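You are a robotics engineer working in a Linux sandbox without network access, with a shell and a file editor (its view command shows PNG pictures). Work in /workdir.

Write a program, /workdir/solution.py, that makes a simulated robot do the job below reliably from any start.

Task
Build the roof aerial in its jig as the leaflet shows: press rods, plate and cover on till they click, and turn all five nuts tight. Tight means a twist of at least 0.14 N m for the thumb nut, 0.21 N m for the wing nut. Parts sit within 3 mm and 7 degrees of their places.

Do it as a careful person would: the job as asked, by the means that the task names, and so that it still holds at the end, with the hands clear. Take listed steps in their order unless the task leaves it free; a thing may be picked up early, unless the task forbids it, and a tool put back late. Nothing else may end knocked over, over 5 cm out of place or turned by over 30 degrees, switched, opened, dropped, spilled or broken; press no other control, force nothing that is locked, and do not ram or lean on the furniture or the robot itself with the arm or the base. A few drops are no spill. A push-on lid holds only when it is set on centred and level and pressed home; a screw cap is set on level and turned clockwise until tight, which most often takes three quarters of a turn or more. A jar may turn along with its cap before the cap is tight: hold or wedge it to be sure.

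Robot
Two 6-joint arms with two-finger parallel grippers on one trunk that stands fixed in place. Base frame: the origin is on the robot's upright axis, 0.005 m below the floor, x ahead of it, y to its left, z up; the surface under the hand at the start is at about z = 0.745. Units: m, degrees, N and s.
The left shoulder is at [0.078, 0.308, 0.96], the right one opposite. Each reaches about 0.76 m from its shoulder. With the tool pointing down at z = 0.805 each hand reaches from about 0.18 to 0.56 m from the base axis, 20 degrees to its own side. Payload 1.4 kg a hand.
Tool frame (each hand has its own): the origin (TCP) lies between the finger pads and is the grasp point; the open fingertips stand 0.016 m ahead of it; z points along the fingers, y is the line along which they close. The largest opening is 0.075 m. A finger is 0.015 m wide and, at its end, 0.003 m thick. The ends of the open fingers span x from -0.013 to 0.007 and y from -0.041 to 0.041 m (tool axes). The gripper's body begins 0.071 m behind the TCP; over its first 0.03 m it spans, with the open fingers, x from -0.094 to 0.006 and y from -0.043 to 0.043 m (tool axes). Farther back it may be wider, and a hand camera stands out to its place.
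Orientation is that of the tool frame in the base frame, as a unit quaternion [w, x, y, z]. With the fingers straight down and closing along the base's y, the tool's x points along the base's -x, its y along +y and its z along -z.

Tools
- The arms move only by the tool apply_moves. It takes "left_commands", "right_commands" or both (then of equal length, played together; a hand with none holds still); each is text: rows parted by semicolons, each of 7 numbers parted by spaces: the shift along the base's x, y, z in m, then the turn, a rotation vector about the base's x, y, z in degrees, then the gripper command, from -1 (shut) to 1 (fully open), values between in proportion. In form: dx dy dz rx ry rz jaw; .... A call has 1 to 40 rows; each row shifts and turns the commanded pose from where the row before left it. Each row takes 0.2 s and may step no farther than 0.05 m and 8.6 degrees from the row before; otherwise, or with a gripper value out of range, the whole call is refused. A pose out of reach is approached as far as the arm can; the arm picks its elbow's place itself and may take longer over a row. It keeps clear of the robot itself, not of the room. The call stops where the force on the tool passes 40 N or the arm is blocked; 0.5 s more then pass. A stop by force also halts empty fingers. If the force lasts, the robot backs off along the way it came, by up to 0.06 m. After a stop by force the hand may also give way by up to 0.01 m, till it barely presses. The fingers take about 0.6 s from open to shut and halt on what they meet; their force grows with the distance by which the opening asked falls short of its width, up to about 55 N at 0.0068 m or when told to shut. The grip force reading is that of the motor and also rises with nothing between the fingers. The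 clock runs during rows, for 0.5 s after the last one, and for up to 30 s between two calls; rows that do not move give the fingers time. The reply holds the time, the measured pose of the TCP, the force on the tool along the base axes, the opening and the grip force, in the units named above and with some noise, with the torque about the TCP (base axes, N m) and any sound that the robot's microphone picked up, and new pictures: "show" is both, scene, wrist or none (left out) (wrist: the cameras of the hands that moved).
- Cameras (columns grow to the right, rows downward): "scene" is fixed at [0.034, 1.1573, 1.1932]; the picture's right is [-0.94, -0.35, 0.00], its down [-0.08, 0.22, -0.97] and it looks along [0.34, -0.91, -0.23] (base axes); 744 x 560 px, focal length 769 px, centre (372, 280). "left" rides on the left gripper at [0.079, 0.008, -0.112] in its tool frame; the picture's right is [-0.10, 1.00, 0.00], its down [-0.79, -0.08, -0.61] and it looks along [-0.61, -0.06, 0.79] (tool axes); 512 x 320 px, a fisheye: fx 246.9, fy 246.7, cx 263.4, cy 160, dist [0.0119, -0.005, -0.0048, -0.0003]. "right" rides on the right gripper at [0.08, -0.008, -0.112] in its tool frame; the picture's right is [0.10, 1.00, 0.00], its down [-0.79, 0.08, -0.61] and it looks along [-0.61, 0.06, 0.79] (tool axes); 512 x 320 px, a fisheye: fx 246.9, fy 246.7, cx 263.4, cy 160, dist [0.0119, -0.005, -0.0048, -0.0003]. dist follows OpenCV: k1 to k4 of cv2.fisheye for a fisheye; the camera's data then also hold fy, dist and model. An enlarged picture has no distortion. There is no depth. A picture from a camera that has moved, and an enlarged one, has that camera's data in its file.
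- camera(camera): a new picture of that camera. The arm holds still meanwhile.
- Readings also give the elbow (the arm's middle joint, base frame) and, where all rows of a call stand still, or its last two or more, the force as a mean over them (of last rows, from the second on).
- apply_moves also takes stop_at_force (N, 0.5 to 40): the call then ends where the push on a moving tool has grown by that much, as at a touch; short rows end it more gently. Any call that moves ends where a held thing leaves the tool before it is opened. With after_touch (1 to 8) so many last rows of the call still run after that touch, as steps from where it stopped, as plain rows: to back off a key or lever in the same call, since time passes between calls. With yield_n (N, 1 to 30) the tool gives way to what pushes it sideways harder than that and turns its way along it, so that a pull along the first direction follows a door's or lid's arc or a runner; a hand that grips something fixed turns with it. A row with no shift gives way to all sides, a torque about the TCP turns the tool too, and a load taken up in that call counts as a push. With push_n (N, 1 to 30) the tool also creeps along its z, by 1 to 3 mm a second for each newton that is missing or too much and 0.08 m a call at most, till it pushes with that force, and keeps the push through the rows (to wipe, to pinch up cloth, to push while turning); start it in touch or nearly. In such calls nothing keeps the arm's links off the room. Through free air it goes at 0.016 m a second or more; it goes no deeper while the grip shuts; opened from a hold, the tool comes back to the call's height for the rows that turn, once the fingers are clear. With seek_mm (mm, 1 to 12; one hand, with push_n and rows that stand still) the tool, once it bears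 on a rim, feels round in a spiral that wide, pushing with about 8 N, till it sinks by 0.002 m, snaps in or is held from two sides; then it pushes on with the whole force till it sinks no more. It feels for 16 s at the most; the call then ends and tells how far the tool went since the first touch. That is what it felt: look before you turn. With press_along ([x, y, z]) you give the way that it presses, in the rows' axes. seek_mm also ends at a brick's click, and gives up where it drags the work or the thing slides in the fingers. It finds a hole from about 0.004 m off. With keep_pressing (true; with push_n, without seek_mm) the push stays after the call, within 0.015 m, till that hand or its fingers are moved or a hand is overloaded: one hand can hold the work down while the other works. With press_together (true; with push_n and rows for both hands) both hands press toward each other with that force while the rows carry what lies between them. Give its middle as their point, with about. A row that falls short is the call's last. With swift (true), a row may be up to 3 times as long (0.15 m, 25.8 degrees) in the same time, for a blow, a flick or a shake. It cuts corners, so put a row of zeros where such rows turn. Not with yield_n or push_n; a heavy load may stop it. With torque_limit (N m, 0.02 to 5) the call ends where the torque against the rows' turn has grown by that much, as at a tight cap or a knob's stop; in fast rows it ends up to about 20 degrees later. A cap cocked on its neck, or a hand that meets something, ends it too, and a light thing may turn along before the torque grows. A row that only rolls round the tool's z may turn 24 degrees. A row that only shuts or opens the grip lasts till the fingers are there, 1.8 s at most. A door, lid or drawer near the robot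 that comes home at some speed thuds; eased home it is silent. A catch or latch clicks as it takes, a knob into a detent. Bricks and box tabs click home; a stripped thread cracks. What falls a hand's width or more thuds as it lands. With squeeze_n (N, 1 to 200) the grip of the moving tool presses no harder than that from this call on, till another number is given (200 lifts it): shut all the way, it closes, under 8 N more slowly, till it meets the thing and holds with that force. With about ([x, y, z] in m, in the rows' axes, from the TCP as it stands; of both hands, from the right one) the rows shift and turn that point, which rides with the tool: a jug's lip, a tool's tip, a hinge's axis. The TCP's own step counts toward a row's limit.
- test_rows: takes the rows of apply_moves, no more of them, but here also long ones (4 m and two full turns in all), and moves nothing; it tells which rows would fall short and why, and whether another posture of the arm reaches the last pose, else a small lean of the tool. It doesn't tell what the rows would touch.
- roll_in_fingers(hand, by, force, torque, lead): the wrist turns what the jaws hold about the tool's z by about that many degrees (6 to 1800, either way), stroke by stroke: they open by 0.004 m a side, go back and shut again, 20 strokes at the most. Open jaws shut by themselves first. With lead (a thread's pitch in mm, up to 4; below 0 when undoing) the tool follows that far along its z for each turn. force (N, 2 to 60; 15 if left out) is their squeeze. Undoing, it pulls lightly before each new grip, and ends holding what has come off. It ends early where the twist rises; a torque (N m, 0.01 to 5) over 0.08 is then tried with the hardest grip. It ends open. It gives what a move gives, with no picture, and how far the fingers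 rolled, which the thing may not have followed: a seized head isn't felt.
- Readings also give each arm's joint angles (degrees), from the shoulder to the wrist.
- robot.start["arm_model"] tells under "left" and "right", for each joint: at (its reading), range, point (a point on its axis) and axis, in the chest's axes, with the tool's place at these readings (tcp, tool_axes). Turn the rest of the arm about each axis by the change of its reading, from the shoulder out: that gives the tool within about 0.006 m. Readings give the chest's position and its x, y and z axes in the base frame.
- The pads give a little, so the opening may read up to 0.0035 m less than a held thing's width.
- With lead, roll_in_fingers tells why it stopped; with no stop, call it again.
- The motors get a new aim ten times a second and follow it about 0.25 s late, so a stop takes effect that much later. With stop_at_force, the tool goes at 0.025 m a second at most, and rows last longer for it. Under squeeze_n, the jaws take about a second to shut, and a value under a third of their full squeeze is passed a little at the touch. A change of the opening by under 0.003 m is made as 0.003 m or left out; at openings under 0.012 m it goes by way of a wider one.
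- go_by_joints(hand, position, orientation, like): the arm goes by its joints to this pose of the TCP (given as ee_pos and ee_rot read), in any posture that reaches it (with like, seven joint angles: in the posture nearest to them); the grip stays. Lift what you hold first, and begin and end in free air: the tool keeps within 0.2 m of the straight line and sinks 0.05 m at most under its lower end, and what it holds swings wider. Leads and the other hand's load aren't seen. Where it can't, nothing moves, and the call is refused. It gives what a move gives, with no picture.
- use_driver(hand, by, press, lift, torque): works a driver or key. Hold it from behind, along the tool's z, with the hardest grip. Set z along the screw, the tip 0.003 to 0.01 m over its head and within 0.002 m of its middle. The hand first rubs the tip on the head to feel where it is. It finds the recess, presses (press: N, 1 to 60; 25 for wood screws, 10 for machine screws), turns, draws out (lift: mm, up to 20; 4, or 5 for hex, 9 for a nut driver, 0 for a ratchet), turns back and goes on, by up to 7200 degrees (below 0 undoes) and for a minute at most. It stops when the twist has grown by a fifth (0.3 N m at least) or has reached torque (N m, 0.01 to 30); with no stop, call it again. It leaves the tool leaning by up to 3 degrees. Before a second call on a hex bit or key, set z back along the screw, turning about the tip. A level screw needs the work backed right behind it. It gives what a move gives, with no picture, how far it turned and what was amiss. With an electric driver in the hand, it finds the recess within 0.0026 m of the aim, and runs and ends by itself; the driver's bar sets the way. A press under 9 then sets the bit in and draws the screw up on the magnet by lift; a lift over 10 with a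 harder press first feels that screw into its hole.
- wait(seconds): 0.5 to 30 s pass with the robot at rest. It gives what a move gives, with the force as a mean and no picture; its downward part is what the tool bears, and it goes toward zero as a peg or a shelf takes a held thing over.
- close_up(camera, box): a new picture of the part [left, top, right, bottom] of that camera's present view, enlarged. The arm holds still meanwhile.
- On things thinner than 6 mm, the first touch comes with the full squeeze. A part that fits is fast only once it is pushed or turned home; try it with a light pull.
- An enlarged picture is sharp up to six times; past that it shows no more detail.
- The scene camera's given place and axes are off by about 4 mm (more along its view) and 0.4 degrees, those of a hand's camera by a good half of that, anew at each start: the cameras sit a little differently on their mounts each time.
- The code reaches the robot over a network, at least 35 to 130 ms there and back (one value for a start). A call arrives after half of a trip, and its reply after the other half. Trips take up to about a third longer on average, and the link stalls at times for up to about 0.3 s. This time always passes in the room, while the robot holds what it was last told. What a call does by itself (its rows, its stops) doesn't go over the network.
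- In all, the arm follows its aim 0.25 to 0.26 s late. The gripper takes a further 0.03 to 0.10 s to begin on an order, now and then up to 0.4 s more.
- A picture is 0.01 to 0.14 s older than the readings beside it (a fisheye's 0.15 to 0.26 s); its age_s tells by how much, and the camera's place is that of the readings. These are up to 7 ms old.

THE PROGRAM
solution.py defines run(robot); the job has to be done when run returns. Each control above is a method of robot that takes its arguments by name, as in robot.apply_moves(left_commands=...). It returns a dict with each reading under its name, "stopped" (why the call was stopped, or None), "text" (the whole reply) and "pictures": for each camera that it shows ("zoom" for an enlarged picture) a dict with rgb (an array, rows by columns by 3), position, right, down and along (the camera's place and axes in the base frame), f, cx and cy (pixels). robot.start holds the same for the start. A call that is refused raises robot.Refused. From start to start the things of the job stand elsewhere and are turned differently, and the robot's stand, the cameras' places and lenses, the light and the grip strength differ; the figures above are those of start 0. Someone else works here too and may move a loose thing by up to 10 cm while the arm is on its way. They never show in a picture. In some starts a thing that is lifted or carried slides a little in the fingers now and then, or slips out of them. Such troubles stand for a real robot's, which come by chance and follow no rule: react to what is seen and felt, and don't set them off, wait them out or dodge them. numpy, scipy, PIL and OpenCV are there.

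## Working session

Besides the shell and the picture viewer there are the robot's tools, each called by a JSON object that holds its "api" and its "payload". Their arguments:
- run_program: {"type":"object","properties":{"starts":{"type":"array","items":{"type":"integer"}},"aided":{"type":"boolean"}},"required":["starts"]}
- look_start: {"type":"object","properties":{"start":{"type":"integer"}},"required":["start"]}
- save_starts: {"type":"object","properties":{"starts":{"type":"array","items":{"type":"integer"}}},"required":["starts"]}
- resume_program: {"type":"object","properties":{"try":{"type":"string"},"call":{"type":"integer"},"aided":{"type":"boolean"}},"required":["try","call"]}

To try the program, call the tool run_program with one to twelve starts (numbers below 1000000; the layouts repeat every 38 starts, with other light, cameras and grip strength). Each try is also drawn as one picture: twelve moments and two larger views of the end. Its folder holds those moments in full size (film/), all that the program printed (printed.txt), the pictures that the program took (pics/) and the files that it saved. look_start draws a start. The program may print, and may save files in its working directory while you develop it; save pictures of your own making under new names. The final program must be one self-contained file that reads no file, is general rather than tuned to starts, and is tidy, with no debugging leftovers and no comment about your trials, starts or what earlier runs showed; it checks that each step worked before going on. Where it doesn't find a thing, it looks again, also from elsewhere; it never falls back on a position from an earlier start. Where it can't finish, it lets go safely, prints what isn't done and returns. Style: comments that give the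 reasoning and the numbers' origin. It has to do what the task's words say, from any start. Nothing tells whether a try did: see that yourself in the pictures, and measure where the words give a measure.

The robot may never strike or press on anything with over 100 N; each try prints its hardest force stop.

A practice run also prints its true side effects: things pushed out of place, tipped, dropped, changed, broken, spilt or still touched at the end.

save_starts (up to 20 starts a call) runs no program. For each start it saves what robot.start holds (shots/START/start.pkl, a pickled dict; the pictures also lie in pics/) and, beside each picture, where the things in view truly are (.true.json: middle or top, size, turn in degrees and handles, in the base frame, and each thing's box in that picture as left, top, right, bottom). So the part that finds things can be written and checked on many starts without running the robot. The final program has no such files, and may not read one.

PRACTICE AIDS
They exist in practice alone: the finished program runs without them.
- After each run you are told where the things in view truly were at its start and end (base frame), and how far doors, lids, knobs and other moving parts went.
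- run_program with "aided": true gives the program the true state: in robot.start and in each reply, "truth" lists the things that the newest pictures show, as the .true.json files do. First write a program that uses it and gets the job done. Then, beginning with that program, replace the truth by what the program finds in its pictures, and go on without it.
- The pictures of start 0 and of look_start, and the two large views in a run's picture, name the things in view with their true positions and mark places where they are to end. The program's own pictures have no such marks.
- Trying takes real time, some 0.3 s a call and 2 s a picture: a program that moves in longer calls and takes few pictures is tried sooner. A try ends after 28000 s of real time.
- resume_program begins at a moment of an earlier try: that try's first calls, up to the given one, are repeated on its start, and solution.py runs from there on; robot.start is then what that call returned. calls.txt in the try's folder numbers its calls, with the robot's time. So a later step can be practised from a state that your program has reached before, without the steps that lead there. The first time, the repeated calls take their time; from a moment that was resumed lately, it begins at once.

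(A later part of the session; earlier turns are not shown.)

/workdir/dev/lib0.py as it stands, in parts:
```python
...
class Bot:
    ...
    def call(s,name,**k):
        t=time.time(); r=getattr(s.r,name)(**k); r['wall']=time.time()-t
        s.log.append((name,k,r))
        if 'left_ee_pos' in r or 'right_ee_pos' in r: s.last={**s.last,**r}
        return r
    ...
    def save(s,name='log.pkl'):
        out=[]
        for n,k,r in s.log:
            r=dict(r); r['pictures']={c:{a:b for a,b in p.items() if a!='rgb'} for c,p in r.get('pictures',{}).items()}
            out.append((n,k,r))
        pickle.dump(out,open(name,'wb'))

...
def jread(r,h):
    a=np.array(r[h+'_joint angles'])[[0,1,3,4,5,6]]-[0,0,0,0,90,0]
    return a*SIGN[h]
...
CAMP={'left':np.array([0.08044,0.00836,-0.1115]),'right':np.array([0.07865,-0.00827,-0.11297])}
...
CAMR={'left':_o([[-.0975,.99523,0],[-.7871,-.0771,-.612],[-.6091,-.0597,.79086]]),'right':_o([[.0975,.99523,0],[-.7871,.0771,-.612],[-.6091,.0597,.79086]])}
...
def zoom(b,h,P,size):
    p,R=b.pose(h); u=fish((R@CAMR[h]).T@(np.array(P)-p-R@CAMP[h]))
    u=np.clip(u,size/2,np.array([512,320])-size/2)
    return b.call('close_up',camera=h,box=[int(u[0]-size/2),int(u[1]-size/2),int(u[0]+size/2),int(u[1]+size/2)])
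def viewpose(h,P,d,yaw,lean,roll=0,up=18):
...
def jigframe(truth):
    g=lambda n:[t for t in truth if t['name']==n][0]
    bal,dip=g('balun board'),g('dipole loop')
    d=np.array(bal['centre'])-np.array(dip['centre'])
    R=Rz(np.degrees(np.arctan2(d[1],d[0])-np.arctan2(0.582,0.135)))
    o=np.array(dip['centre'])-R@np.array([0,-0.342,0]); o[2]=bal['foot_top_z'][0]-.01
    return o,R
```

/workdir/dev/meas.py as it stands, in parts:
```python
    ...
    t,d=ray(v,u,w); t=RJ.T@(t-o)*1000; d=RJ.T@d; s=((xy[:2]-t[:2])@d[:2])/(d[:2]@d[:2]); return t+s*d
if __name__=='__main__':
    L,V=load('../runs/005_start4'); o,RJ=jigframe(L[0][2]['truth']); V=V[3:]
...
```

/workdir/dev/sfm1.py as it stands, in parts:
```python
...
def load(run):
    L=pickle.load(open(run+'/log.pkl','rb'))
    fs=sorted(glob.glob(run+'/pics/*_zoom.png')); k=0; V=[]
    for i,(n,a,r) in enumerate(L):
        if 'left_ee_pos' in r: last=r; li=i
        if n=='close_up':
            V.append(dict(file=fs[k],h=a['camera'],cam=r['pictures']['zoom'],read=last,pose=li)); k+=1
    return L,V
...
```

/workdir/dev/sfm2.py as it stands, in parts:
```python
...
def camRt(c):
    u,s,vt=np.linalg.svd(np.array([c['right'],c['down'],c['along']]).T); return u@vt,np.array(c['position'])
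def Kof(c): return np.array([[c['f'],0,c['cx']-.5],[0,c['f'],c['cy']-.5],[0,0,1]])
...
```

```bash
mkdir -p /workdir/dev/src && cd /workdir/dev/src && cat > 10_geom.py <<'EOF'
import itertools
import re

import cv2
import numpy as np
from scipy.spatial import ConvexHull
from scipy.spatial.transform import Rotation

# ----------------------------------------------------------------------------
# Poses: 4 x 4 matrices. Lengths are in mm and angles in degrees throughout;
# only the calls to the robot are in metres.
# ----------------------------------------------------------------------------

X, Y, Z = np.eye(3)
RAD = np.pi / 180
norm = np.linalg.norm


def unit(v):
    return v / (norm(v, axis=-1, keepdims=True) + 1e-12)


def shift(x=0.0, y=0.0, z=0.0):
    T = np.eye(4)
    T[:3, 3] = x, y, z
    return T


def turn(rotvec):
    T = np.eye(4)
    T[:3, :3] = cv2.Rodrigues(np.asarray(rotvec, float) * RAD)[0]
    return T


def turn_about(point, rotvec):
    return shift(*point) @ turn(rotvec) @ shift(*-np.asarray(point))


def rotvec(T):
    return Rotation.from_matrix(T[:3, :3]).as_rotvec() / RAD


def inv(T):
    out = np.eye(4)
    out[:3, :3] = T[:3, :3].T
    out[:3, 3] = -T[:3, :3].T @ T[:3, 3]
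    return out


def nudge(six):
    """The pose for a small shift (first three numbers) and turn (last three)."""
    T = turn(six[3:])
    T[:3, 3] = six[:3]
    return T


def as_six(T):
    return np.r_[T[:3, 3], rotvec(T)]


def carry(T):
    """The 6 x 6 matrix A with T @ nudge(v) = nudge(A @ v) @ T for small v."""
    R = T[:3, :3]
    x, y, z = T[:3, 3] * RAD
    A = np.zeros((6, 6))
    A[:3, :3] = A[3:, 3:] = R
    A[:3, 3:] = np.array([[0, -z, y], [z, 0, -x], [-y, x, 0]]) @ R
    return A


def at(T, points):
    return np.asarray(points) @ T[:3, :3].T + T[:3, 3]


def angle(a, b):
    return np.arccos(np.clip(unit(a) @ unit(b), -1, 1)) / RAD


def bearing(v):
    return np.arctan2(v[1], v[0]) / RAD


def wrap(a, period=360):
    return (a + period / 2) % period - period / 2

EOF
cat > 20_shape.py <<'EOF'

# ----------------------------------------------------------------------------
# Shapes: unions of convex solids, whose edges are looked for in the pictures.
# ----------------------------------------------------------------------------

class Solid:
    """The convex hull of some points.

    bevel is the radius by which its edges are rounded off. weight tells how far
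    its edges are trusted in a picture: bare metal mirrors the mat at its rim.
    """

    def __init__(self, points, bevel=0.0, weight=1.0):
        self.points = np.array(points, float)
        self.bevel, self.weight = bevel, weight
        self.hull = ConvexHull(self.points)
        self.planes = np.unique(self.hull.equations.round(5), axis=0)

    def edges(self):
        """Yields (one end, other end, one face's normal, other face's normal)."""
        hull = self.hull
        for i, neighbours in enumerate(hull.neighbors):
            for k, j in enumerate(neighbours):
                n0, n1 = hull.equations[[i, j], :3]
                if i < j and n0 @ n1 < 0.9999:
                    a, b = self.points[np.delete(hull.simplices[i], k)]
                    yield a, b, n0, n1


def box(x, y, z, **look):
    """Each side is given as (from, to), or as a half width about zero."""
    spans = [(-s, s) if np.isscalar(s) else s for s in (x, y, z)]
    return Solid(list(itertools.product(*spans)), **look)


def circle(axis, count):
    u = unit(np.cross(axis, X if abs(axis[0]) < 0.9 else Y))
    a = np.arange(count)[:, None] * 2 * np.pi / count
    return np.cos(a) * u + np.sin(a) * np.cross(axis, u)


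def tube(a, b, radius, end_radius=None, **look):
    a, b = np.array(a, float), np.array(b, float)
    rim = circle(unit(b - a), 28 if radius > 8 else 16)
    return Solid(np.r_[a + rim * radius, b + rim * (end_radius or radius)], **look)


def hole(centre, radius, chamfer=0.0, axis=Z, weight=2.0):
    """Edge samples of a hole's mouth, in the row format of Shape.samples."""
    rows = []
    for out in circle(axis, 20):
        slope = unit(axis - out)
        rims = [(radius + chamfer, 0, axis, slope)]
        if chamfer:
            rims.append((radius, chamfer, slope, slope))
        for r, depth, n0, n1 in rims:
            p = centre + out * r
            rows.append([*(p - axis * depth), *np.cross(axis, out), *n0, *n1,
                         *(p + axis * 0.3), 0, weight * r * np.pi / 10 / len(rims), HOLE])
    return rows


CREASE, ROUND, HOLE = range(3)


class Shape:
    """Solids and holes, with points sampled along their edges.

    A sample's row: point, tangent, the two faces' normals, the point from which
    the line of sight is tested, bevel, weight (mm of trusted edge), kind.
    """

    def __init__(self, solids, holes=(), spacing=1.5):
        self.solids = solids
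        faces = max(len(s.planes) for s in solids)
        self.planes = np.array([np.resize(s.planes, (faces, 4)) for s in solids])
        self.boxes = np.array([[s.points.min(0), s.points.max(0)] for s in solids])
        self.corners = np.concatenate([s.points for s in solids])
        self.middle = (self.corners.min(0) + self.corners.max(0)) / 2
        self.radius = norm(self.corners - self.middle, axis=1).max()
        rows = []
        for solid in solids:
            for a, b, n0, n1 in solid.edges():
                length = norm(b - a)
                count = max(1, round(length / spacing / max(1, length / 30) ** 0.4))
                for t in (np.arange(count) + 0.5) / count:
                    p = a + (b - a) * t
                    rows.append([*p, *(b - a) / length, *n0, *n1, *p, solid.bevel,
                                 solid.weight * min(length / count, spacing * 1.5),
                                 ROUND if n0 @ n1 > 0.9 else CREASE])
        rows = np.array(rows)
        self.cloud = rows[np.unique((rows[:, :3] / 4).round(), axis=0, return_index=True)[1], :3]
        # Where two solids meet flush there is no edge to be seen.
        p, n0, n1 = rows[:, :3], rows[:, 6:9], rows[:, 9:12]
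        covered = (self.distance(p + 0.2 * (n0 - n1)) < 0) | (self.distance(p - 0.2 * (n0 - n1)) < 0)
        rows = rows[(~covered | (rows[:, 17] == ROUND)) & (rows[:, 16] > 0)]
        self.samples = np.vstack([rows, *holes])

    def distance(self, points):
        """How far each point is outside (a lower bound); negative inside."""
        heights = self.planes[:, :, :3] @ points.T + self.planes[:, :, 3:]
        return heights.max(1).min(0)

    def hides(self, points, eye, margin=-0.1):
        """Which points' lines of sight pass through the shape grown by margin."""
        sight = eye - points + 1e-9
        hidden = np.zeros(len(points), bool)
        for planes, (low, high) in zip(self.planes, self.boxes):
            a, b = (low - margin - points) / sight, (high + margin - points) / sight
            near = np.minimum(a, b).max(1).clip(0) < np.maximum(a, b).min(1).clip(None, 1)
            near = np.flatnonzero(near & ~hidden)
            if len(near):
                rate = sight[near] @ planes[:, :3].T + 1e-12
                t = (margin - planes[:, 3] - points[near] @ planes[:, :3].T) / rate
                hidden[near] = (np.where(rate < 0, t, 0).max(1).clip(0)
                                < np.where(rate > 0, t, 1).min(1).clip(None, 1))
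        return hidden

    def outline(self, eye):
        """The edge samples seen from eye: points, tangents and weights."""
        s = self.samples
        sight = unit(eye - s[:, :3])
        f0, f1 = (sight * s[:, 6:9]).sum(1), (sight * s[:, 9:12]).sum(1)
        rim = (f0 > 0) != (f1 > 0)
        keep = np.flatnonzero(rim | (f0 > 0) & (s[:, 17] != ROUND))
        keep = keep[~self.hides(s[keep, 12:15], eye)]
        s, sight, rim = s[keep], sight[keep], rim[keep]
        # A rounded edge shows inside the sharp corner: where the line of sight
        # grazes it on the rim, and along its middle elsewhere.
        both = s[:, 6:9] + s[:, 9:12]
        across = unit(np.cross(s[:, 3:6], sight))
        across *= np.sign((across * both).sum(1, keepdims=True))
        inward = both / (1 + (s[:, 6:9] * s[:, 9:12]).sum(1, keepdims=True))
        points = s[:, :3] + s[:, 15:16] * (np.where(rim[:, None], across, unit(both)) - inward)
        return points, s[:, 3:6], s[:, 16] * np.where(rim | (s[:, 17] == HOLE), 1, 0.6)

EOF
cat > 30_view.py <<'EOF'

# ----------------------------------------------------------------------------
# Pictures
# ----------------------------------------------------------------------------

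class Lens:
    """Between points in a camera's axes and pixels (their centres at whole numbers)."""

    def __init__(self, picture):
        self.f = np.array([picture["f"], picture.get("fy", picture["f"])])
        self.centre = np.array([picture["cx"], picture["cy"]]) - 0.5
        self.size = np.array(picture["rgb"].shape[1::-1])
        self.fisheye = np.r_[picture["dist"][::-1], 1] if picture.get("model") == "fisheye" else None

    def pixels(self, points):
        if self.fisheye is None:
            return points[..., :2] / points[..., 2:].clip(1e-3) * self.f + self.centre
        theta = np.arctan2(norm(points[..., :2], axis=-1, keepdims=True), points[..., 2:])
        return unit(points[..., :2]) * theta * np.polyval(self.fisheye, theta ** 2) * self.f + self.centre

    def rays(self, pixels):
        flat = (pixels - self.centre) / self.f
        if self.fisheye is None:
            return unit(np.concatenate([flat, np.ones_like(flat[..., :1])], -1))
        theta = bent = norm(flat, axis=-1, keepdims=True)
        for _ in range(4):
            theta = bent / np.polyval(self.fisheye, theta ** 2)
        return np.concatenate([unit(flat) * np.sin(theta), np.cos(theta)], -1)

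    def shows(self, points, border=3):
        uv = self.pixels(points)
        # The fisheye's picture ends in a black rim about 60 degrees off its axis.
        ahead = unit(points)[..., 2] > np.cos(57 * RAD)
        return ahead & (uv > border).all(-1) & (uv < self.size - 1 - border).all(-1)


def sample(image, uv):
    """The image's values at pixel positions (a two-dimensional array of them)."""
    return cv2.remap(image, uv.astype(np.float32), None, cv2.INTER_LINEAR,
                     borderMode=cv2.BORDER_REPLICATE)


class Picture(Lens):
    """A picture with its colour gradients."""

    DIRECTIONS = 12

    def __init__(self, picture):
        super().__init__(picture)
        self.rgb = np.asarray(picture["rgb"], np.float32)
        # On a log scale an edge is as strong in the shade as in the light.
        self.log = np.log(self.rgb + 25)
        self.dx, self.dy, self.grain = self.gradients(cv2.GaussianBlur(self.log, (0, 0), 0.9))
        self.edge_maps = {}

    @staticmethod
    def gradients(image):
        dx = cv2.Scharr(image, -1, 1, 0, scale=1 / 32)
        dy = cv2.Scharr(image, -1, 0, 1, scale=1 / 32)
        return dx, dy, max(float(np.median(norm(dx[::3, ::3], axis=2))), 0.004)

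    @staticmethod
    def edginess(across, along, grain):
        """From 0 to 1: how clearly squared gradients show an edge of one direction."""
        return across / (across + (5 * grain) ** 2) * (across / (across + along + 1e-12)) ** 3

    def edges_near(self, uv, normals, reach):
        """The clearest edges across each sample: their offsets (px) and clearness."""
        steps = np.arange(-reach, reach + 1)
        tangents = normals[:, ::-1] * [-1, 1]
        line = uv[:, None] + steps[:, None] * normals[:, None]
        dx, dy = (sum(sample(g, line + k * tangents[:, None]) for k in (-1.5, 0, 1.5)) / 3
                  for g in (self.dx, self.dy))
        nx, ny = normals.T[:, :, None, None]
        across, along = ((dx * nx + dy * ny) ** 2).sum(2), ((dy * nx - dx * ny) ** 2).sum(2)
        size = np.sqrt(across)
        before, here, after = size[:, :-2], size[:, 1:-1], size[:, 2:]
        clear = self.edginess(across, along, self.grain)[:, 1:-1] * ((here >= before) & (here > after))
        offsets = steps[1:-1] + (0.5 * (after - before) / (2 * here - before - after).clip(1e-9)).clip(-1, 1)
        best = np.argsort(-clear, 1)[:, :6]
        return np.take_along_axis(offsets, best, 1), np.take_along_axis(clear, best, 1)

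    def edge_map(self, step):
        """Per direction, how near an edge each block of step x step pixels is."""
        if step not in self.edge_maps:
            fine = max(1, step // 2)
            small = cv2.resize(self.log, None, fx=1 / fine, fy=1 / fine, interpolation=cv2.INTER_AREA)
            dx, dy, grain = self.gradients(cv2.GaussianBlur(small, (0, 0), 0.7))
            xx, xy, yy = (dx * dx).sum(2), (dx * dy).sum(2), (dy * dy).sum(2)
            maps = []
            for a in np.arange(self.DIRECTIONS) * np.pi / self.DIRECTIONS:
                c, s = float(np.cos(a)), float(np.sin(a))
                across = c * c * xx + 2 * c * s * xy + s * s * yy
                m = cv2.dilate(self.edginess(across, xx + yy - across, 1.5 * grain), np.ones((3, 3)))
                m = cv2.resize(m, None, fx=fine / step, fy=fine / step, interpolation=cv2.INTER_AREA)
                # Taking off part of the local mean keeps clutter from matching everything.
                maps.append(m - 0.5 * cv2.blur(m, (11, 11)))
            self.edge_maps[step] = np.array(maps)
        return self.edge_maps[step]

    def shift_scores(self, uv, normals, weights, step, reach):
        """How well the samples meet edges when shifted by up to reach blocks."""
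        maps = np.pad(self.edge_map(step), ((0, 0), (2 * reach + 2,) * 2, (2 * reach + 2,) * 2))
        windows = np.lib.stride_tricks.sliding_window_view(maps, (2 * reach + 1,) * 2, (1, 2))
        direction = np.round(np.arctan2(normals[:, 1], normals[:, 0]) / np.pi * self.DIRECTIONS)
        cell = (np.floor((uv + 0.5) / step) + reach + 2).astype(int)
        cell = cell.clip(0, np.array(windows.shape[2:0:-1]) - 1)
        picked = windows[direction.astype(int) % self.DIRECTIONS, cell[:, 1], cell[:, 0]]
        return np.tensordot(weights.astype(np.float32), picked, 1)

    def trace(self, T, points, tangents):
        """Edge samples of a shape at pose T (camera axes), as the picture shows them.

        Returns their pixels, their normals, and by how many pixels each moves along
        its normal when the shape is nudged in its own axes.
        """
        seen = at(T, points)
        uv = self.pixels(seen)
        slope = np.stack([self.pixels(seen + 0.01 * axis) - uv for axis in T[:3, :3].T], 1) * 100
        normals = unit(np.einsum("nk,nkp->np", tangents, slope))[:, ::-1] * [-1, 1]
        by_shift = np.einsum("np,nkp->nk", normals, slope)
        return uv, normals, np.c_[by_shift, np.cross(points, by_shift) * RAD]

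EOF
cd .. && cat > pm.py <<'EOF'
# parametric models for offline measuring
import os
for f in('10_geom','20_shape','30_view'): exec(open('/workdir/dev/src/%s.py'%f).read())
D=dict(bw=9,bz=46,bb=28,y0=-277,y1=285,cap=4,h0=277,dh=38,hp=-7,hr=3,hc=1,p0=-58,p1=-44,ph=4,s0=-142,s1=-193,s2=-261,sh0=19,sh1=27,sr=3,
 c0=221,c1=-143,cw=7,cx=24,cz=42,e0=291,e1=302,e2=-282,e3=-293,ex=15.5,ez=40,
 rw=8,rl=13.3,rin=9.3,rleg=12,rtop=26,rz=19,rr=4,cr=4.5,cl=8,len0=60,len1=68,len2=76,rb=1,
 pw=25,pl=46,pz=16,pb=12,ra=19,rb2=21.7,rlen=42,rh=21,ps=21,psr=2.5,psz=34,
 tr=11,tz=7,tc=7,th=2.6,tt=16, vw=25,vl=46,vz=30,
 sl=46,sw=12,sz=14,sn=13,sv=3,sh=34,shr=3.5, al=46,aw=12,az=3,an=14,ap=18,ahr=3.5,
 ul=31,uw=12,uz=3,uh=21,uhr=3,ucx=8,ucy=6,ucz=14, wr=11,wz=4,whr=3.5,
 dy=24,dy2=-24,dt0=12,dt1=40,dtw=8,dtz=3,dh2=21,dhr=3,dr=4,dz=7,dx=103,dx0=36,
 fw=13,f0=-35,f1=35,fz=12,fb=8,fh=22,fhr=3.5,fpw=8,fp0=-27,fp1=-15,fpz=112,fr=3,fr0=34,fr1=68,fr2=102,fry=-21,frl=135,fl1=-7,
)
def stud(x,y,z0,z1,r): return [tube((x,y,z0),(x,y,z1-1.5),r,weight=.5),tube((x,y,z1-1.5),(x,y,z1),r,r-1,weight=.7)]
def jig(d):
    s=[box(d.bw,(d.y0,d.y1),(d.bb,d.bz)),box(d.bw,(d.y1,d.y1+d.cap),(d.bb,d.bz+.3),bevel=.5),box(d.bw,(d.y0-d.cap,d.y0),(d.bb,d.bz+.3),bevel=.5),
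       box(d.bw,(d.p0,d.p1),(d.bz,d.bz+d.ph),bevel=.5),box(d.ex,(d.e0,d.e1),(0,d.ez),bevel=.3),box(d.ex,(d.e3,d.e2),(0,d.ez),bevel=.3)]
    for c in(d.c0,d.c1):
        s+=[box(9.5,(c-d.cw,c+d.cw),(0,d.bb))]+[box((g*9.5,g*d.cx),(c-d.cw,c+d.cw),(0,d.cz),bevel=.3) for g in(-1,1)]
    for y,h in((d.s0,d.sh0),(d.s1,d.sh1),(d.s2,d.sh1)): s+=stud(0,y,d.bz,d.bz+h,d.sr)
    return Shape(s,[hole((0,y,d.bz),d.hr,d.hc) for y in[d.h0-d.dh*k for k in range(7)]+[d.hp]],2.0)
def rod(k):
    def f(d):
        L=(d.len0,d.len1,d.len2)[k]
        s=[box(d.rw,d.rl,(d.rleg,d.rtop),bevel=d.rb),tube((0,-L+d.cl,d.rz),(0,L-d.cl,d.rz),d.rr,weight=.15)]
        for g in(-1,1): s+=[box(d.rw,(g*d.rin,g*d.rl),(0,d.rleg),bevel=.5),tube((0,g*(L-d.cl),d.rz),(0,g*L,d.rz),d.cr,bevel=.5)]
        return Shape(s)
    return f
def plate(d):
    s=[box(d.pw,d.pl,(d.pb,d.pz),bevel=.7)]
    for g in(-1,1): s+=[box((g*d.ra,g*d.rb2),d.rlen,(d.pz,d.rh),bevel=.7,weight=.4)]+stud(0,g*d.ps,d.pz,d.psz,d.psr)
    return Shape(s)
def thumb(d): return Shape([tube((0,0,d.tz),(0,0,d.tt),d.tr,bevel=.7),tube((0,0,0),(0,0,d.tz),d.tc)],[hole((0,0,d.tt),d.th)])
def cover(d): return Shape([box(d.vw,d.vl,(0,d.vz),bevel=.7)])
def saddle(d): return Shape([Solid([(g*x,y,z) for x,z in[(0,0),(0,d.sv),(d.sn,d.sz),(d.sl,d.sz),(d.sl,0)] for y in(-d.sw,d.sw)]) for g in(-1,1)],[hole((g*d.sh,0,d.sz),d.shr,d.hc) for g in(-1,1)])
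def strap(d): return Shape([Solid([(g*x,y,z) for x,z in[(0,d.ap-d.az),(0,d.ap),(d.an,d.az),(d.an,0)] for y in(-d.aw,d.aw)]) for g in(-1,1)]+[box((g*d.an,g*d.al),d.aw,(0,d.az)) for g in(-1,1)],[hole((g*d.sh,0,d.az),d.ahr,d.hc) for g in(-1,1)])
def balun(d): return Shape([box(d.uw,d.ul,(0,d.uz)),box(d.ucx,d.ucy,(d.uz,d.ucz),bevel=2,weight=.3)],[hole((0,g*d.uh,d.uz),d.uhr,d.hc) for g in(-1,1)])
def washer(d): return Shape([tube((0,0,0),(0,0,d.wz),d.wr)],[hole((0,0,d.wz),d.whr,d.hc)])
def dipole(d):
    s=[tube((-d.dy2,-d.dx,d.dz),(-d.dy2,d.dx,d.dz),d.dr,weight=.3)]
    for g in(-1,1):
        s+=[box((-d.dy-d.dtw,-d.dy+d.dtw),(g*d.dt0,g*d.dt1),(0,d.dtz)),tube((-d.dy,g*d.dx0,d.dz),(-d.dy,g*d.dx,d.dz),d.dr,weight=.3)]
        r=(d.dy-d.dy2)/2; c=-(d.dy+d.dy2)/2; P=[(c+r*np.cos(a),g*(d.dx+r*np.sin(a)),d.dz) for a in np.linspace(0,np.pi,7)]
        s+=[tube(a,b,d.dr,weight=.3) for a,b in zip(P,P[1:])]
    return Shape(s,[hole((-d.dy,g*d.dh2,d.dtz),d.dhr,d.hc) for g in(-1,1)])
def refl(d):
    s=[box((d.f0,d.f1),d.fw,(d.fb,d.fz)),box((d.fp0,d.fp1),d.fpw,(d.fz,d.fpz),bevel=.7)]+[box((d.f0,d.fl1),(g*9.3,g*d.fw),(0,d.fb),weight=.3) for g in(-1,1)]+[tube((d.fry,-d.frl,z),(d.fry,d.frl,z),d.fr,weight=.3) for z in(d.fr0,d.fr1,d.fr2)]
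    return Shape(s,[hole((d.fh,0,d.fz),d.fhr,d.hc)])
MAKE={'jig':jig,'short director rod':rod(0),'medium director rod':rod(1),'long director rod':rod(2),'terminal plate':plate,'thumb nut':thumb,'terminal cover':cover,'mast saddle':saddle,'mast strap':strap,'balun board':balun,'nylon washer':washer,'dipole loop':dipole,'reflector grid':refl}
from types import SimpleNamespace as NS
def shapes(D): return {k:f(NS(**D)) for k,f in MAKE.items()}
def finger(g,gap):
    return Solid([(x,g*(gap/2+y),z) for x0,x1,t,z in[(-13,7,3,16),(-94,8,30,-71)] for x in(x0,x1) for y in(0,t)])
def draw(pic,items,scale=1):
    im=cv2.resize(np.ascontiguousarray(pic.rgb[...,::-1]).astype(np.uint8),None,fx=scale,fy=scale,interpolation=cv2.INTER_CUBIC)
    for uv,c in items:
        for u in np.round((uv+.5)*scale-.5).astype(int):
            if 0<=u[0]<im.shape[1] and 0<=u[1]<im.shape[0]: im[u[1]:u[1]+2,u[0]:u[0]+2]=c
    return im
EOF
cat > cal1.py <<'EOF'
from pm import *
import lib0,pickle,glob,sys,time
np.set_printoptions(suppress=True,linewidth=200,precision=2)
def camT(c):
    u,s,vt=np.linalg.svd(np.array([c['right'],c['down'],c['along']]).T); T=np.eye(4); T[:3,:3]=u@vt; T[:3,3]=np.array(c['position'])*1000; return T
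def load(run):
    L=pickle.load(open(run+'/log.pkl','rb')); fs=sorted(glob.glob(run+'/pics/*_zoom.png')); k=0; P={}; TR={}
    for i,(n,a,r) in enumerate(L):
        for t in r.get('truth',[]): TR[(t['name'],tuple(np.round(t.get('centre',[0]),2)))]=t
        if 'left_ee_pos' in r: last=r; li=i
        if n=='close_up':
            c=dict(r['pictures']['zoom']); c['file']=fs[k]; k+=1
            P.setdefault(li,dict(h=a['camera'],read=last,pics=[],T=camT(c),T0=camT(c)))['pics'].append(c)
    o,RJ=lib0.jigframe(L[0][2]['truth']); J=np.eye(4); J[:3,:3]=RJ; J[:3,3]=o*1000
    objs=[['jig',J]]
    for t in TR.values():
        if t['name'] in MAKE and t['tilt']==0: objs.append([t['name'],shift(t['centre'][0]*1000,t['centre'][1]*1000,t['foot_top_z'][0]*1000)@turn(Z*t['yaw'])])
        else: print(t)
    return list(P.values()),objs
def getpic(c): return Picture({**c,'rgb':cv2.imread(c['file'])[...,::-1]})
FING=Shape([finger(g,75) for g in(-1,1)])
def mount(h):
    T=np.eye(4); T[:3,:3]=lib0.CAMR[h]; T[:3,3]=lib0.CAMP[h]*1000; return T
def visible(pic,C,h,objs,S,border=3):
    out=[]
    for i,(n,T) in enumerate(objs):
        M=inv(C)@T
        if not pic.shows(at(M,S[n].cloud),border).any(): continue
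        p,t,w=S[n].outline(inv(M)[:3,3]); k=pic.shows(at(M,p),border)
        if h!='scene': k&=~FING.hides(at(mount(h)@M,p),mount(h)[:3,3],4)
        p,t,w=p[k],t[k],w[k]
        for j,(n2,T2) in enumerate(objs):
            if j!=i and len(p):
                k=~S[n2].hides(at(inv(T2)@T,p),(inv(T2)@C)[:3,3],1); p,t,w=p[k],t[k],w[k]
        if len(p): out.append((i,p,t,w))
    return out
def soft(off,cl,pred,sig):
    r=off-pred[:,None]; g=cl*np.exp(-.5*(r/sig)**2); tot=g.sum(1)
    return (g*r).sum(1)/(tot+1e-9),tot/(tot+.15)
def refine(pics,C,h,objs,S,sigs=(8,4,2,1.2)):
    for sig in sigs:
        A=[]
        for pic in pics:
            for i,p,t,w in visible(pic,C,h,objs,S):
                M=inv(C)@objs[i][1]; uv,n,J=pic.trace(M,p,t); off,cl=pic.edges_near(uv,n,int(3*sig+2))
                A.append((-J@carry(inv(M)),off,cl,w))
        if not A: return C,0,np.zeros((6,6))
        J,off,cl,w=[np.concatenate(a) for a in zip(*A)]; d=np.zeros(6)
        for it in range(8):
            r,g=soft(off,cl,J@d,sig); W=w*g/sig**2/10; H=J.T@(J*W[:,None]); Pm=np.diag([1/25]*3+[1/2]*3)
            d+=np.linalg.solve(H+Pm,J.T@(W*r)-Pm@d)
        C=C@nudge(d)
    return C,(w*g).sum()/w.sum(),H
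if __name__=='__main__':
    run=sys.argv[1]; P,objs=load(run); S=shapes(D); ims=[]
    for v in P:
        pics=[getpic(c) for c in v['pics']]; h=v['h']; cands=[]
        for pic in pics:
            for roll in(-4.5,-3,-1.5,0,1.5,3,4.5):
                C=v['T0']@turn(Z*roll); A=[(*pic.trace(inv(C)@objs[i][1],p,t)[:2],w) for i,p,t,w in visible(pic,C,h,objs,S,-20)]
                if not A: continue
                uv,n,w=[np.concatenate(a) for a in zip(*A)]
                sc=pic.shift_scores(uv,n,w,8,10); k=np.unravel_index(sc.argmax(),sc.shape); c=(uv*w[:,None]).sum(0)/w.sum()
                a,b=pic.rays(c),pic.rays(c+(np.array(k[::-1])-10)*8)
                cands.append((sc.max(),C@turn(np.cross(b,a)/RAD)))
        cands.sort(key=lambda a:-a[0])
        res=[refine(pics,C,h,objs,S) for s,C in cands[:3]] or [(v['T0'],0,0)]
        v['T'],v['score'],v['H']=max(res,key=lambda a:a[1])
        E=v['T']@inv(mount(h)); E0=v['T0']@inv(mount(h))
        print(h,round(v['score'],2),E[:3,3]-E0[:3,3],rotvec(inv(E0)@E),lib0.jread(v['read'],h),flush=True)
        pic=pics[0]; ims.append(draw(pic,[(pic.pixels(at(inv(v['T'])@objs[i][1],p)),(255,0,255)) for i,p,t,w in visible(pic,v['T'],h,objs,S)]))
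    pickle.dump((P,objs),open(run+'/cal.pkl','wb'))
    ims=ims[::5]; cv2.imwrite('a.png',np.vstack([np.hstack(ims[i:i+4]) for i in(0,4,8)]))
EOF
export OMP_NUM_THREADS=1 OPENBLAS_NUM_THREADS=1; (python3 cal1.py ../runs/004_start10 > c10.txt &) ; time python3 cal1.py ../runs/004_start5 | awk 'NR<6 || NR%2'; sleep 5
```

```text
{'name': 'long director rod', 'centre': [0.62, 0.191, 0.754], 'size': [0.016, 0.152, 0.026], 'yaw': -29.0, 'tilt': 90, 'foot_top_z': [0.746, 0.762]}
left 0.72 [-2.01  2.27 -1.84] [-0.63  2.64  0.47] [-10.6  -8.4 122.8  49.1   6.6  25.7]
left 0.74 [-1.57  5.49 -0.36] [-1.02  2.36  0.78] [-27.2 -10.1 121.3  61.6  14.3  36.8]
left 0.73 [-0.67  7.39 -2.56] [-0.9   2.35  1.06] [-35.1 -11.9 128.1  48.3  22.3  31.6]
left 0.74 [-1.88  7.42 -0.19] [-0.47  2.35  0.55] [-33.6   5.2 124.1  41.9   2.9  16. ]
left 0.71 [ 1.34  8.35 -0.01] [-0.73  3.05  0.  ] [-38.3  15.6  98.6  58.6   1.6  14.2]
left 0.71 [4.76 8.26 2.37] [0.13 2.83 0.54] [-52.5  35.   73.9  77.   14.8   6.3]
left 0.79 [ 1.18  9.24 -5.39] [ 0.93  3.15 -0.29] [-45.1  22.  103.1  28.6 -10.6 -16.4]
left 0.72 [ 1.43  8.12 -3.19] [-1.75  2.44  1.02] [-43.8  27.1  89.7  51.4  20.1  39.2]
left 0.76 [ 3.59  4.98 -0.38] [-2.57  0.88 -0.4 ] [-38.3  36.8  77.5  68.4 -13.8  71.1]
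left 0.77 [ 0.89  1.55 -0.87] [-3.22 -0.47 -0.45] [-38.    9.6 106.5  58.4  -6.7  88.3]
left 0.74 [-0.05  4.69 -4.11] [-2.52  0.01  1.28] [-37.9  19.2 100.2  55.1  23.5  90.6]
left 0.67 [-1.65  5.24 -3.4 ] [-1.88  1.77  0.99] [-26.7  11.  123.4  29.3  19.6  55.2]
left 0.73 [1.84 4.51 4.34] [-0.29  1.73  0.31] [-26.9  30.7  90.9  79.5  15.1  17. ]
left 0.73 [-2.6   1.18 -2.08] [1.59 1.7  0.27] [ -0.9 -10.  123.6  56.   -6.8 -31.4]
left 0.7 [-1.05  1.42 -0.6 ] [ 0.06  3.03 -0.49] [ -9.5  34.6  78.   54.3 -16.2   0.6]
left 0.72 [ 1.75 -1.62  2.25] [-0.15  2.78 -0.39] [  8.   47.8  55.4  83.  -12.2  10.3]
left 0.74 [-2.05  1.42 -5.77] [-2.62 -0.29 -0.45] [-25.9  54.   39.8  71.8 -21.8  85.3]
right 0.71 [-2.76  7.39 -2.76] [-1.57  0.8   2.1 ] [-33.7   2.1 108.3  65.1   2.7  75.2]
right 0.65 [ 0.01 -5.5   4.83] [-1.62  0.66  0.9 ] [ 15.9  10.9 123.6  50.7 -20.1  35.6]
right 0.66 [-1.17  4.61 -3.3 ] [-0.86  1.87  1.47] [-19.5   0.5 125.5  51.9   5.4  23.8]
right 0.7 [-1.72  2.4  -4.58] [-0.59  1.99  2.22] [-15.3 -14.8 146.6  39.1  16.1  18. ]
right 0.66 [-1.81 -5.49 -8.1 ] [0.62 0.9  1.76] [ 18.2 -17.3 142.4  38.9  -1.1  -4.3]
right 0.72 [-1.93 -1.47 -2.06] [0.66 1.34 1.27] [ 7.8 24.4 79.6 81.8  4.6 -9.8]
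right 0.77 [ 0.16 -5.69 -0.11] [-0.34  2.    1.51] [20.2 42.2 59.3 84.9 -1.3 27.8]
right 0.8 [-3.22 -2.17 -3.45] [1.55 1.81 0.9 ] [ 22.   37.5  66.4  65.6  -6.9 -33.9]
right 0.77 [-0.22  3.81 -3.27] [ 2.28 -0.54  1.63] [  4.5  18.2  96.1  62.9   9.1 -81.4]
right 0.74 [-0.07  6.29 -2.12] [1.27 1.33 2.07] [-17.6  28.6  89.9  59.9  24.3 -48.2]
right 0.73 [-3.92  1.6  -3.82] [-0.19  1.39  1.89] [-13.1  38.3  53.8  86.7  10.6  -3.3]
right 0.69 [-0.89  7.75 -5.07] [-1.28  1.68  2.32] [-31.4  16.5 106.1  50.1  22.2  35.1]
right 0.72 [-0.57  0.12  0.07] [-0.69  1.8   1.68] [-10.5  56.4  47.7  85.6   8.8  39.4]
right 0.69 [ 0.21  1.   -8.69] [1.77 0.66 1.56] [ -1.5 -22.1 138.6  37.9  -8.5 -79.4]
right 0.65 [ -0.04   9.78 -10.16] [1.04 1.68 0.85] [-20.4  -4.6 127.1  24.4 -19.2 -50.7]
real	1m23.455s
user	1m21.869s
sys	0m0.301s
```

View /workdir/dev/a.png

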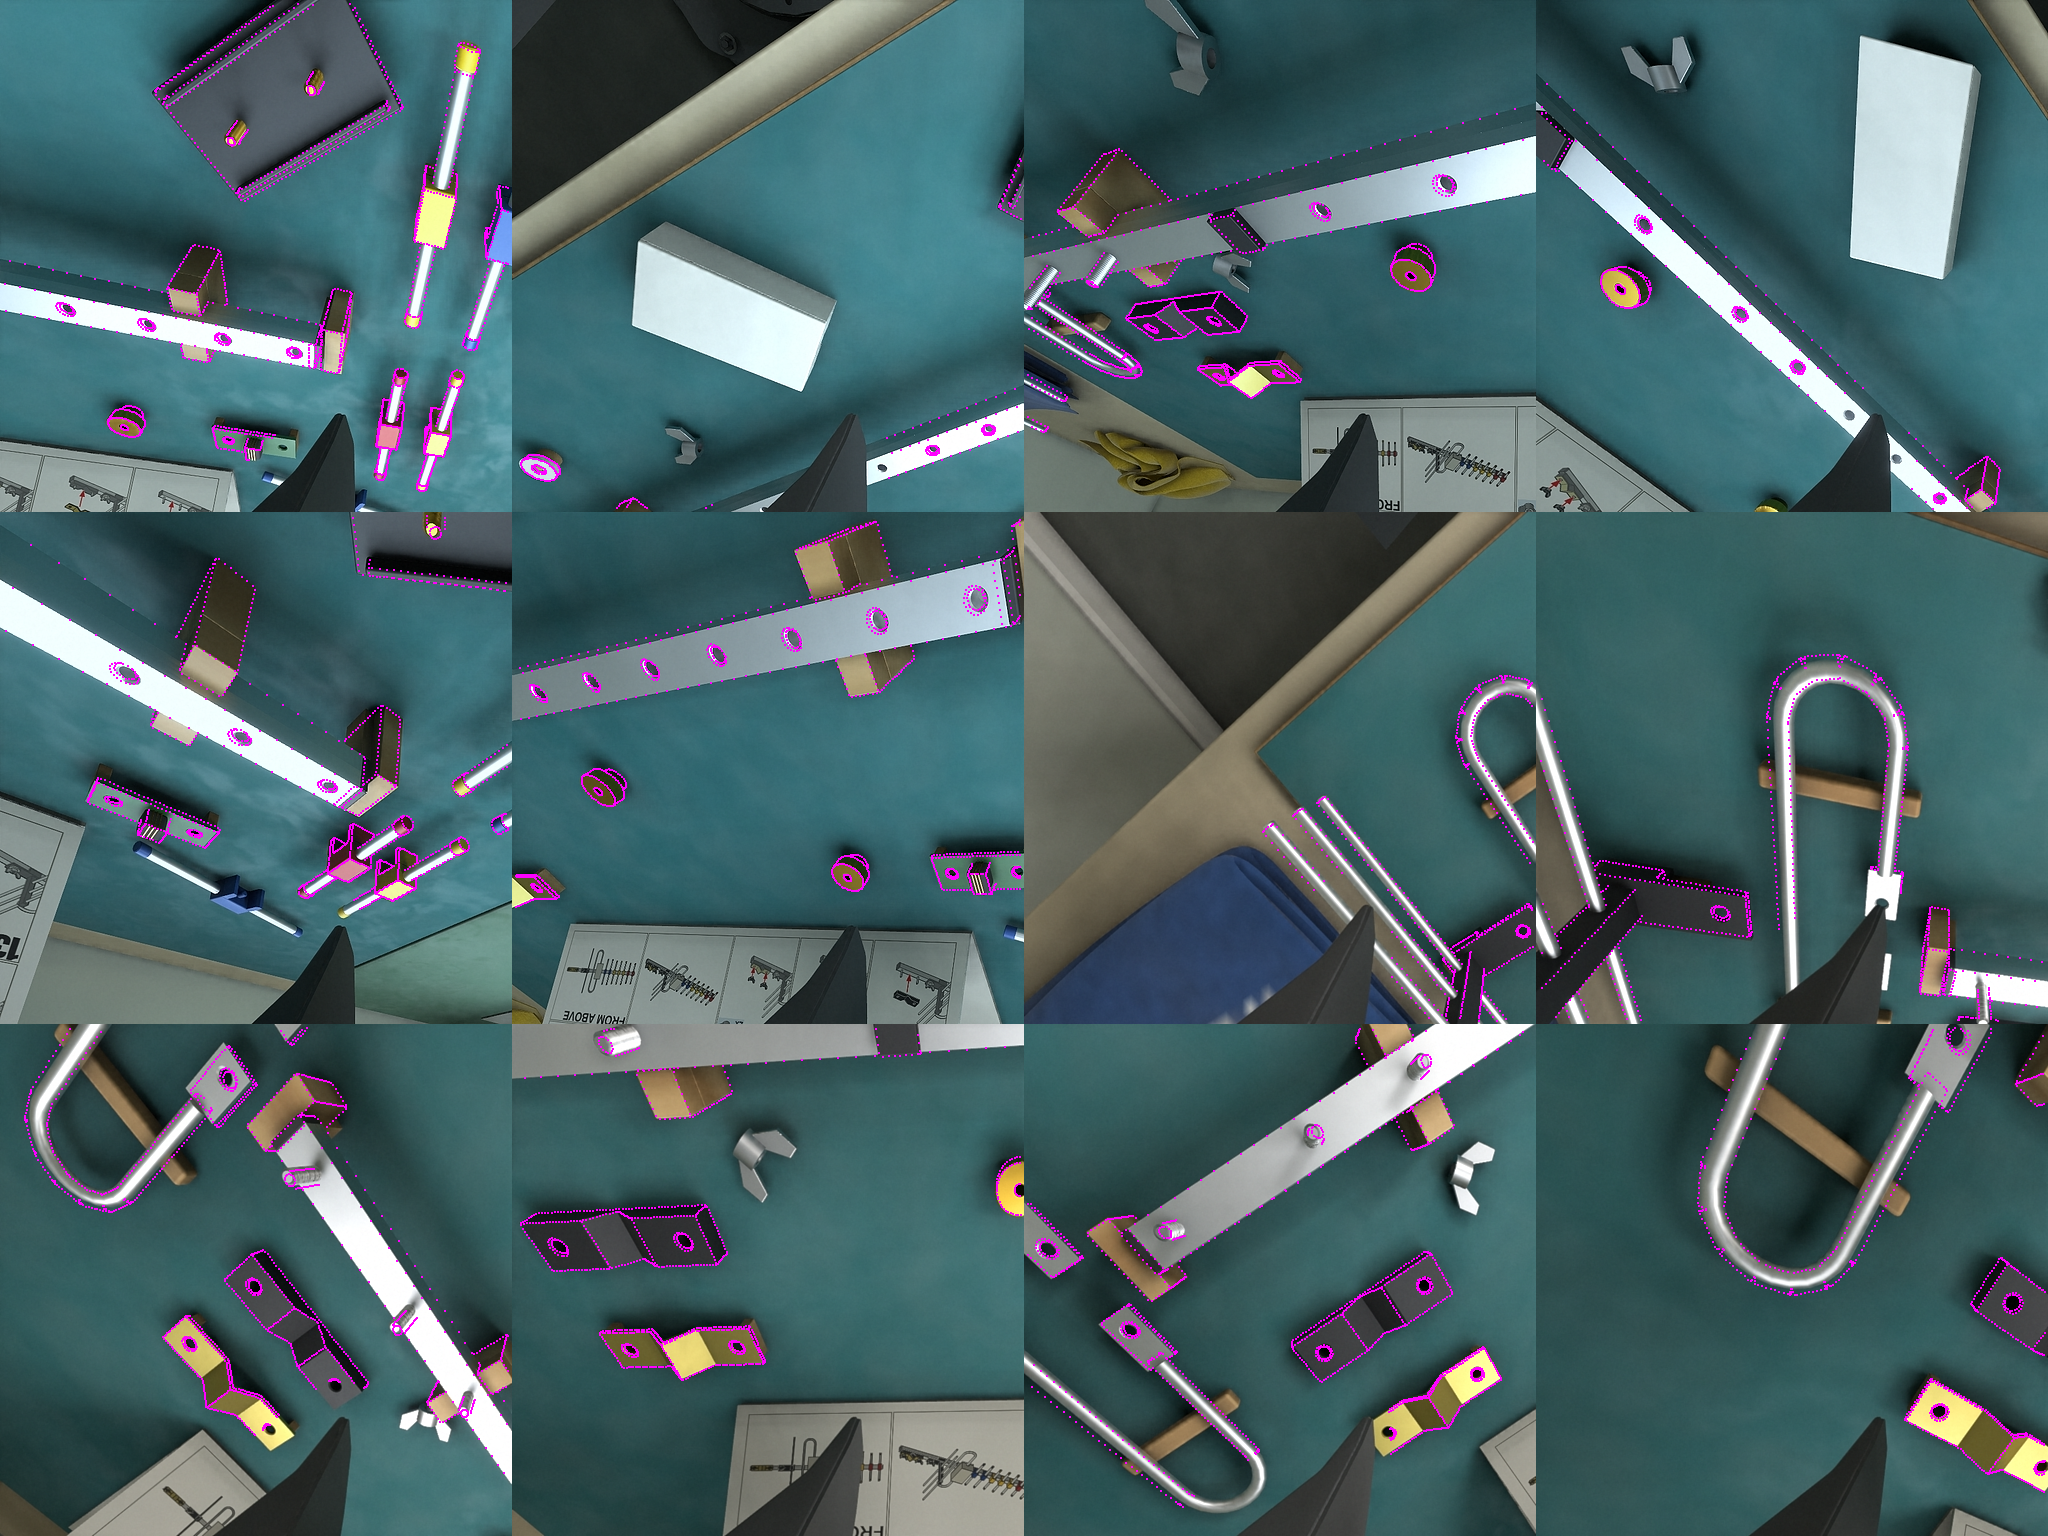

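```bash
cd /workdir/dev && cat > cal2.py <<'EOF'
from cal1 import *
from scipy.spatial import cKDTree
import json
def feat(s): return np.c_[s[:,:3],5*abs(s[:,3:6]),5*(s[:,6:9]+s[:,9:12])]
class Rec(dict):
    def __getattr__(s,k): s.setdefault('_used',set()).add(k); return s[k]
def dimjac(D):
    out={}; S={}
    for n,f in MAKE.items():
        r=Rec(D); S[n]=s=f(r); out[n]={}
        for k in r['_used']:
            s2=f(NS(**{**D,k:D[k]+.01})); dd,i=cKDTree(feat(s2.samples)).query(feat(s.samples))
            d=s2.samples[i,:3]-s.samples[:,:3]; t=s.samples[:,3:6]; d=(d-t*(d*t).sum(1,keepdims=True))/.01
            d[norm(d,axis=1)>8]=0; out[n][k]=d
        s.tree=cKDTree(np.c_[s.samples[:,:3],20*s.samples[:,3:6]])
    return S,out
def ba(data,D,sigs,fixed=()):
  keys=list(D); D0=dict(D)
  for sig in sigs:
    S,DJ=dimjac(D); N=len(keys)+sum(6*(len(P)+len(o)) for P,o in data)
    rows=[]; base=len(keys); prior=np.zeros(N); prior[:base]=[1e4 if k in fixed else .3 for k in keys]; where=[]
    for P,objs in data:
        ob=base; base+=6*len(objs)
        for i,(n,T) in enumerate(objs): prior[ob+6*i:ob+6*i+6]=[1e4]*6 if i==0 else [.1]*6 if n=='wing' else [.3,.3,1e4,1e4,1e4,.3] if n!='dipole loop' else [.3,.3,1e4,1,1,.3]; where.append((objs[i],1,ob+6*i))
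        for v in P:
            prior[base:base+6]=[.05]*3+[.5]*3; where.append((v,'T',base))
            for c in v['pics'] if v['score']>.5 else []:
                pic=getpic(c)
                for i,p,t,w in visible(pic,v['T'],v['h'],objs,S):
                    n=objs[i][0]; M=inv(v['T'])@objs[i][1]; uv,nn,J=pic.trace(M,p,t); off,cl=pic.edges_near(uv,nn,int(3*sig+2))
                    idx=S[n].tree.query(np.c_[p,20*t])[1]
                    Jd=np.array([(J[:,:3]*d[idx]).sum(1) for d in DJ[n].values()]).T
                    rows.append((np.r_[[keys.index(k) for k in DJ[n]],ob+6*i+np.arange(6),base+np.arange(6)],np.c_[Jd,J,-J@carry(inv(M))].astype(np.float32),off,cl,w,v))
            base+=6
    x=np.zeros(N)
    for it in range(10):
        H=np.diag(prior); b=-prior*x; e=[]
        for v in [r[-1] for r in rows]: v['H']=0
        for ix,J,off,cl,w,v in rows:
            r,g=soft(off,cl,J@x[ix],sig); W=w*g/sig**2/10; h=J.T@(J*W[:,None]); H[np.ix_(ix,ix)]+=h; b[ix]+=J.T@(W*r); e.append([(w*g).sum(),w.sum(),(w*g*r*r).sum()]); v['H']=v['H']+h[-6:,-6:]
        x+=np.linalg.solve(H,b)
    e=np.sum(e,0); print(sig,e[0]/e[1],np.sqrt(e[2]/e[0]),flush=True)
    for i,k in enumerate(keys): D[k]+=x[i]
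    for o,k,i in where: o[k]=o[k]@nudge(x[i:i+6])
  sd=np.sqrt(np.diag(np.linalg.inv(H)))
  print(', '.join('%s=%.2f%s'%(k,D[k],'?' if sd[i]>.2 else '') for i,k in enumerate(keys) if k not in fixed))
if __name__=='__main__':
    runs=['../runs/004_start5','../runs/004_start10']
    data=[pickle.load(open(r+'/cal.pkl','rb')) for r in runs]
    D.update(y1=286,e0=292,e1=303,h0=278,dr=3.5,dy2=-22)
    ba(data,D,(4,3,2,1.3,1),('dh',))
    json.dump(D,open('D.json','w'))
    for r,d in zip(runs,data):
        pickle.dump(d,open(r+'/cal2.pkl','wb'))
        for n,T in d[1]: print(n,as_six(inv(d[1][0][1])@T))
EOF
time python3 cal2.py
```

```text
4 0.8465659461445212 0.9718548791231696
3 0.8362334353494643 0.7756712199398544
2 0.8191164519051571 0.6430645507462667
1.3 0.7942022464389861 0.5730816976135193
1 0.7728189530435428 0.5385630708675393
bw=9.16, bz=45.22, bb=27.52, y0=-277.44?, y1=288.22?, cap=4.08, h0=279.28?, hp=-4.41?, hr=2.89, hc=0.11, p0=-57.46?, p1=-43.68?, ph=5.17, s0=-142.40?, s1=-194.19?, s2=-262.04?, sh0=19.23, sh1=28.25, sr=2.91, c0=221.95?, c1=-142.31?, cw=7.01, cx=24.04, cz=41.33, e0=292.95?, e1=303.87?, e2=-281.96?, e3=-292.99?, ex=16.03, ez=39.37, rw=7.99, rl=13.79, rin=9.34, rleg=11.63, rtop=25.71, rz=19.16, rr=3.77, cr=4.20, cl=7.71, len0=60.13, len1=68.13, len2=76.10, rb=1.00?, pw=24.75, pl=45.84, pz=16.14, pb=16.30, ra=19.74, rb2=20.22, rlen=42.23, rh=20.57, ps=20.98, psr=2.40, psz=33.73, tr=11.22, tz=6.55, tc=7.66, th=2.42, tt=15.59, vw=25.00?, vl=46.00?, vz=30.00?, sl=46.04, sw=12.17, sz=12.77, sn=13.93, sv=2.85, sh=33.97, shr=3.37, al=46.25, aw=12.14, az=1.04, an=15.78, ap=16.28, ahr=3.26, ul=31.12, uw=11.94, uz=1.24, uh=20.99, uhr=2.96, ucx=8.15?, ucy=5.78, ucz=12.97?, wr=11.67, wz=3.55, whr=3.19, dy=23.59?, dy2=-22.77?, dt0=11.88, dt1=39.99, dtw=8.18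, dtz=2.40, dh2=20.99, dhr=2.87, dr=3.08, dz=5.60, dx=102.52, dx0=39.83, fw=13.87, f0=-34.41?, f1=35.67?, fz=14.40, fb=14.42, fh=22.15?, fhr=3.56, fpw=8.61, fp0=-28.40?, fp1=-16.46?, fpz=110.74?, fr=1.32, fr0=35.82, fr1=69.80, fr2=103.83, fry=-21.38?, frl=134.86?, fl1=-4.12?
jig [0. 0. 0. 0. 0. 0.]
dipole loop [   0.14 -342.64   10.3     1.19    1.53  -90.02]
balun board [136.02 240.04   9.86  -0.05  -0.01   0.06]
reflector grid [   0.02 -420.6     2.34   -0.04    0.03   89.97]
nylon washer [ -79.92 -154.31   10.12   -0.03   -0.04  -89.86]
mast saddle [  79.76 -214.14    0.19   -0.03   -0.04  -90.03]
mast strap [ 142.11 -214.05   10.22   -0.03   -0.04  -90.03]
short director rod [-85.07 415.9   -0.32  -0.03  -0.04 -90.07]
short director rod [ 84.91 339.89  -0.24  -0.03  -0.04 -90.02]
medium director rod [-85.06 339.94  -0.27  -0.03  -0.04 -90.01]
medium director rod [ 84.9  377.91  -0.27  -0.03  -0.04 -90.  ]
medium director rod [-85.12 453.87  -0.35  -0.03  -0.04 -90.05]
long director rod [-85.1  377.85  -0.3   -0.03  -0.04 -90.08]
terminal plate [-112.93  265.98   -0.21   -0.01   -0.06 -139.57]
thumb nut [ 62.79  -9.61   0.03  -0.04  -0.03 -54.19]
thumb nut [ 134.77  147.05   -0.08   -0.01   -0.06 -142.89]
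jig [0. 0. 0. 0. 0. 0.]
dipole loop [   0.   -342.53   11.15    0.72    0.98  -90.02]
balun board [135.9  239.85   9.95  -0.02  -0.    -0.01]
reflector grid [   0.19 -420.76    2.18   -0.02    0.01   90.06]
nylon washer [ -79.91 -154.31   10.08   -0.02   -0.02  -90.59]
mast saddle [ 201.99 -300.92    0.14   -0.01   -0.02 -109.86]
mast strap [ 142.29 -214.42   10.12   -0.01   -0.02  -89.94]
short director rod [-84.97 415.67  -0.14  -0.02  -0.02 -89.92]
short director rod [ 84.79 339.84  -0.11  -0.02  -0.02 -89.97]
medium director rod [-84.97 339.84  -0.11  -0.02  -0.02 -89.94]
medium director rod [ 84.78 377.81  -0.12  -0.02  -0.02 -89.98]
long director rod [-85.01 377.71  -0.13  -0.02  -0.02 -89.99]
terminal plate [-111.79  222.17   -0.07   -0.02    0.01   47.96]
thumb nut [-58.01  16.25   0.01  -0.02   0.01  91.29]
thumb nut [ -96.92    5.25    0.02   -0.01   -0.03 -141.97]
real	1m36.782s
user	1m41.823s
sys	0m0.537s
```

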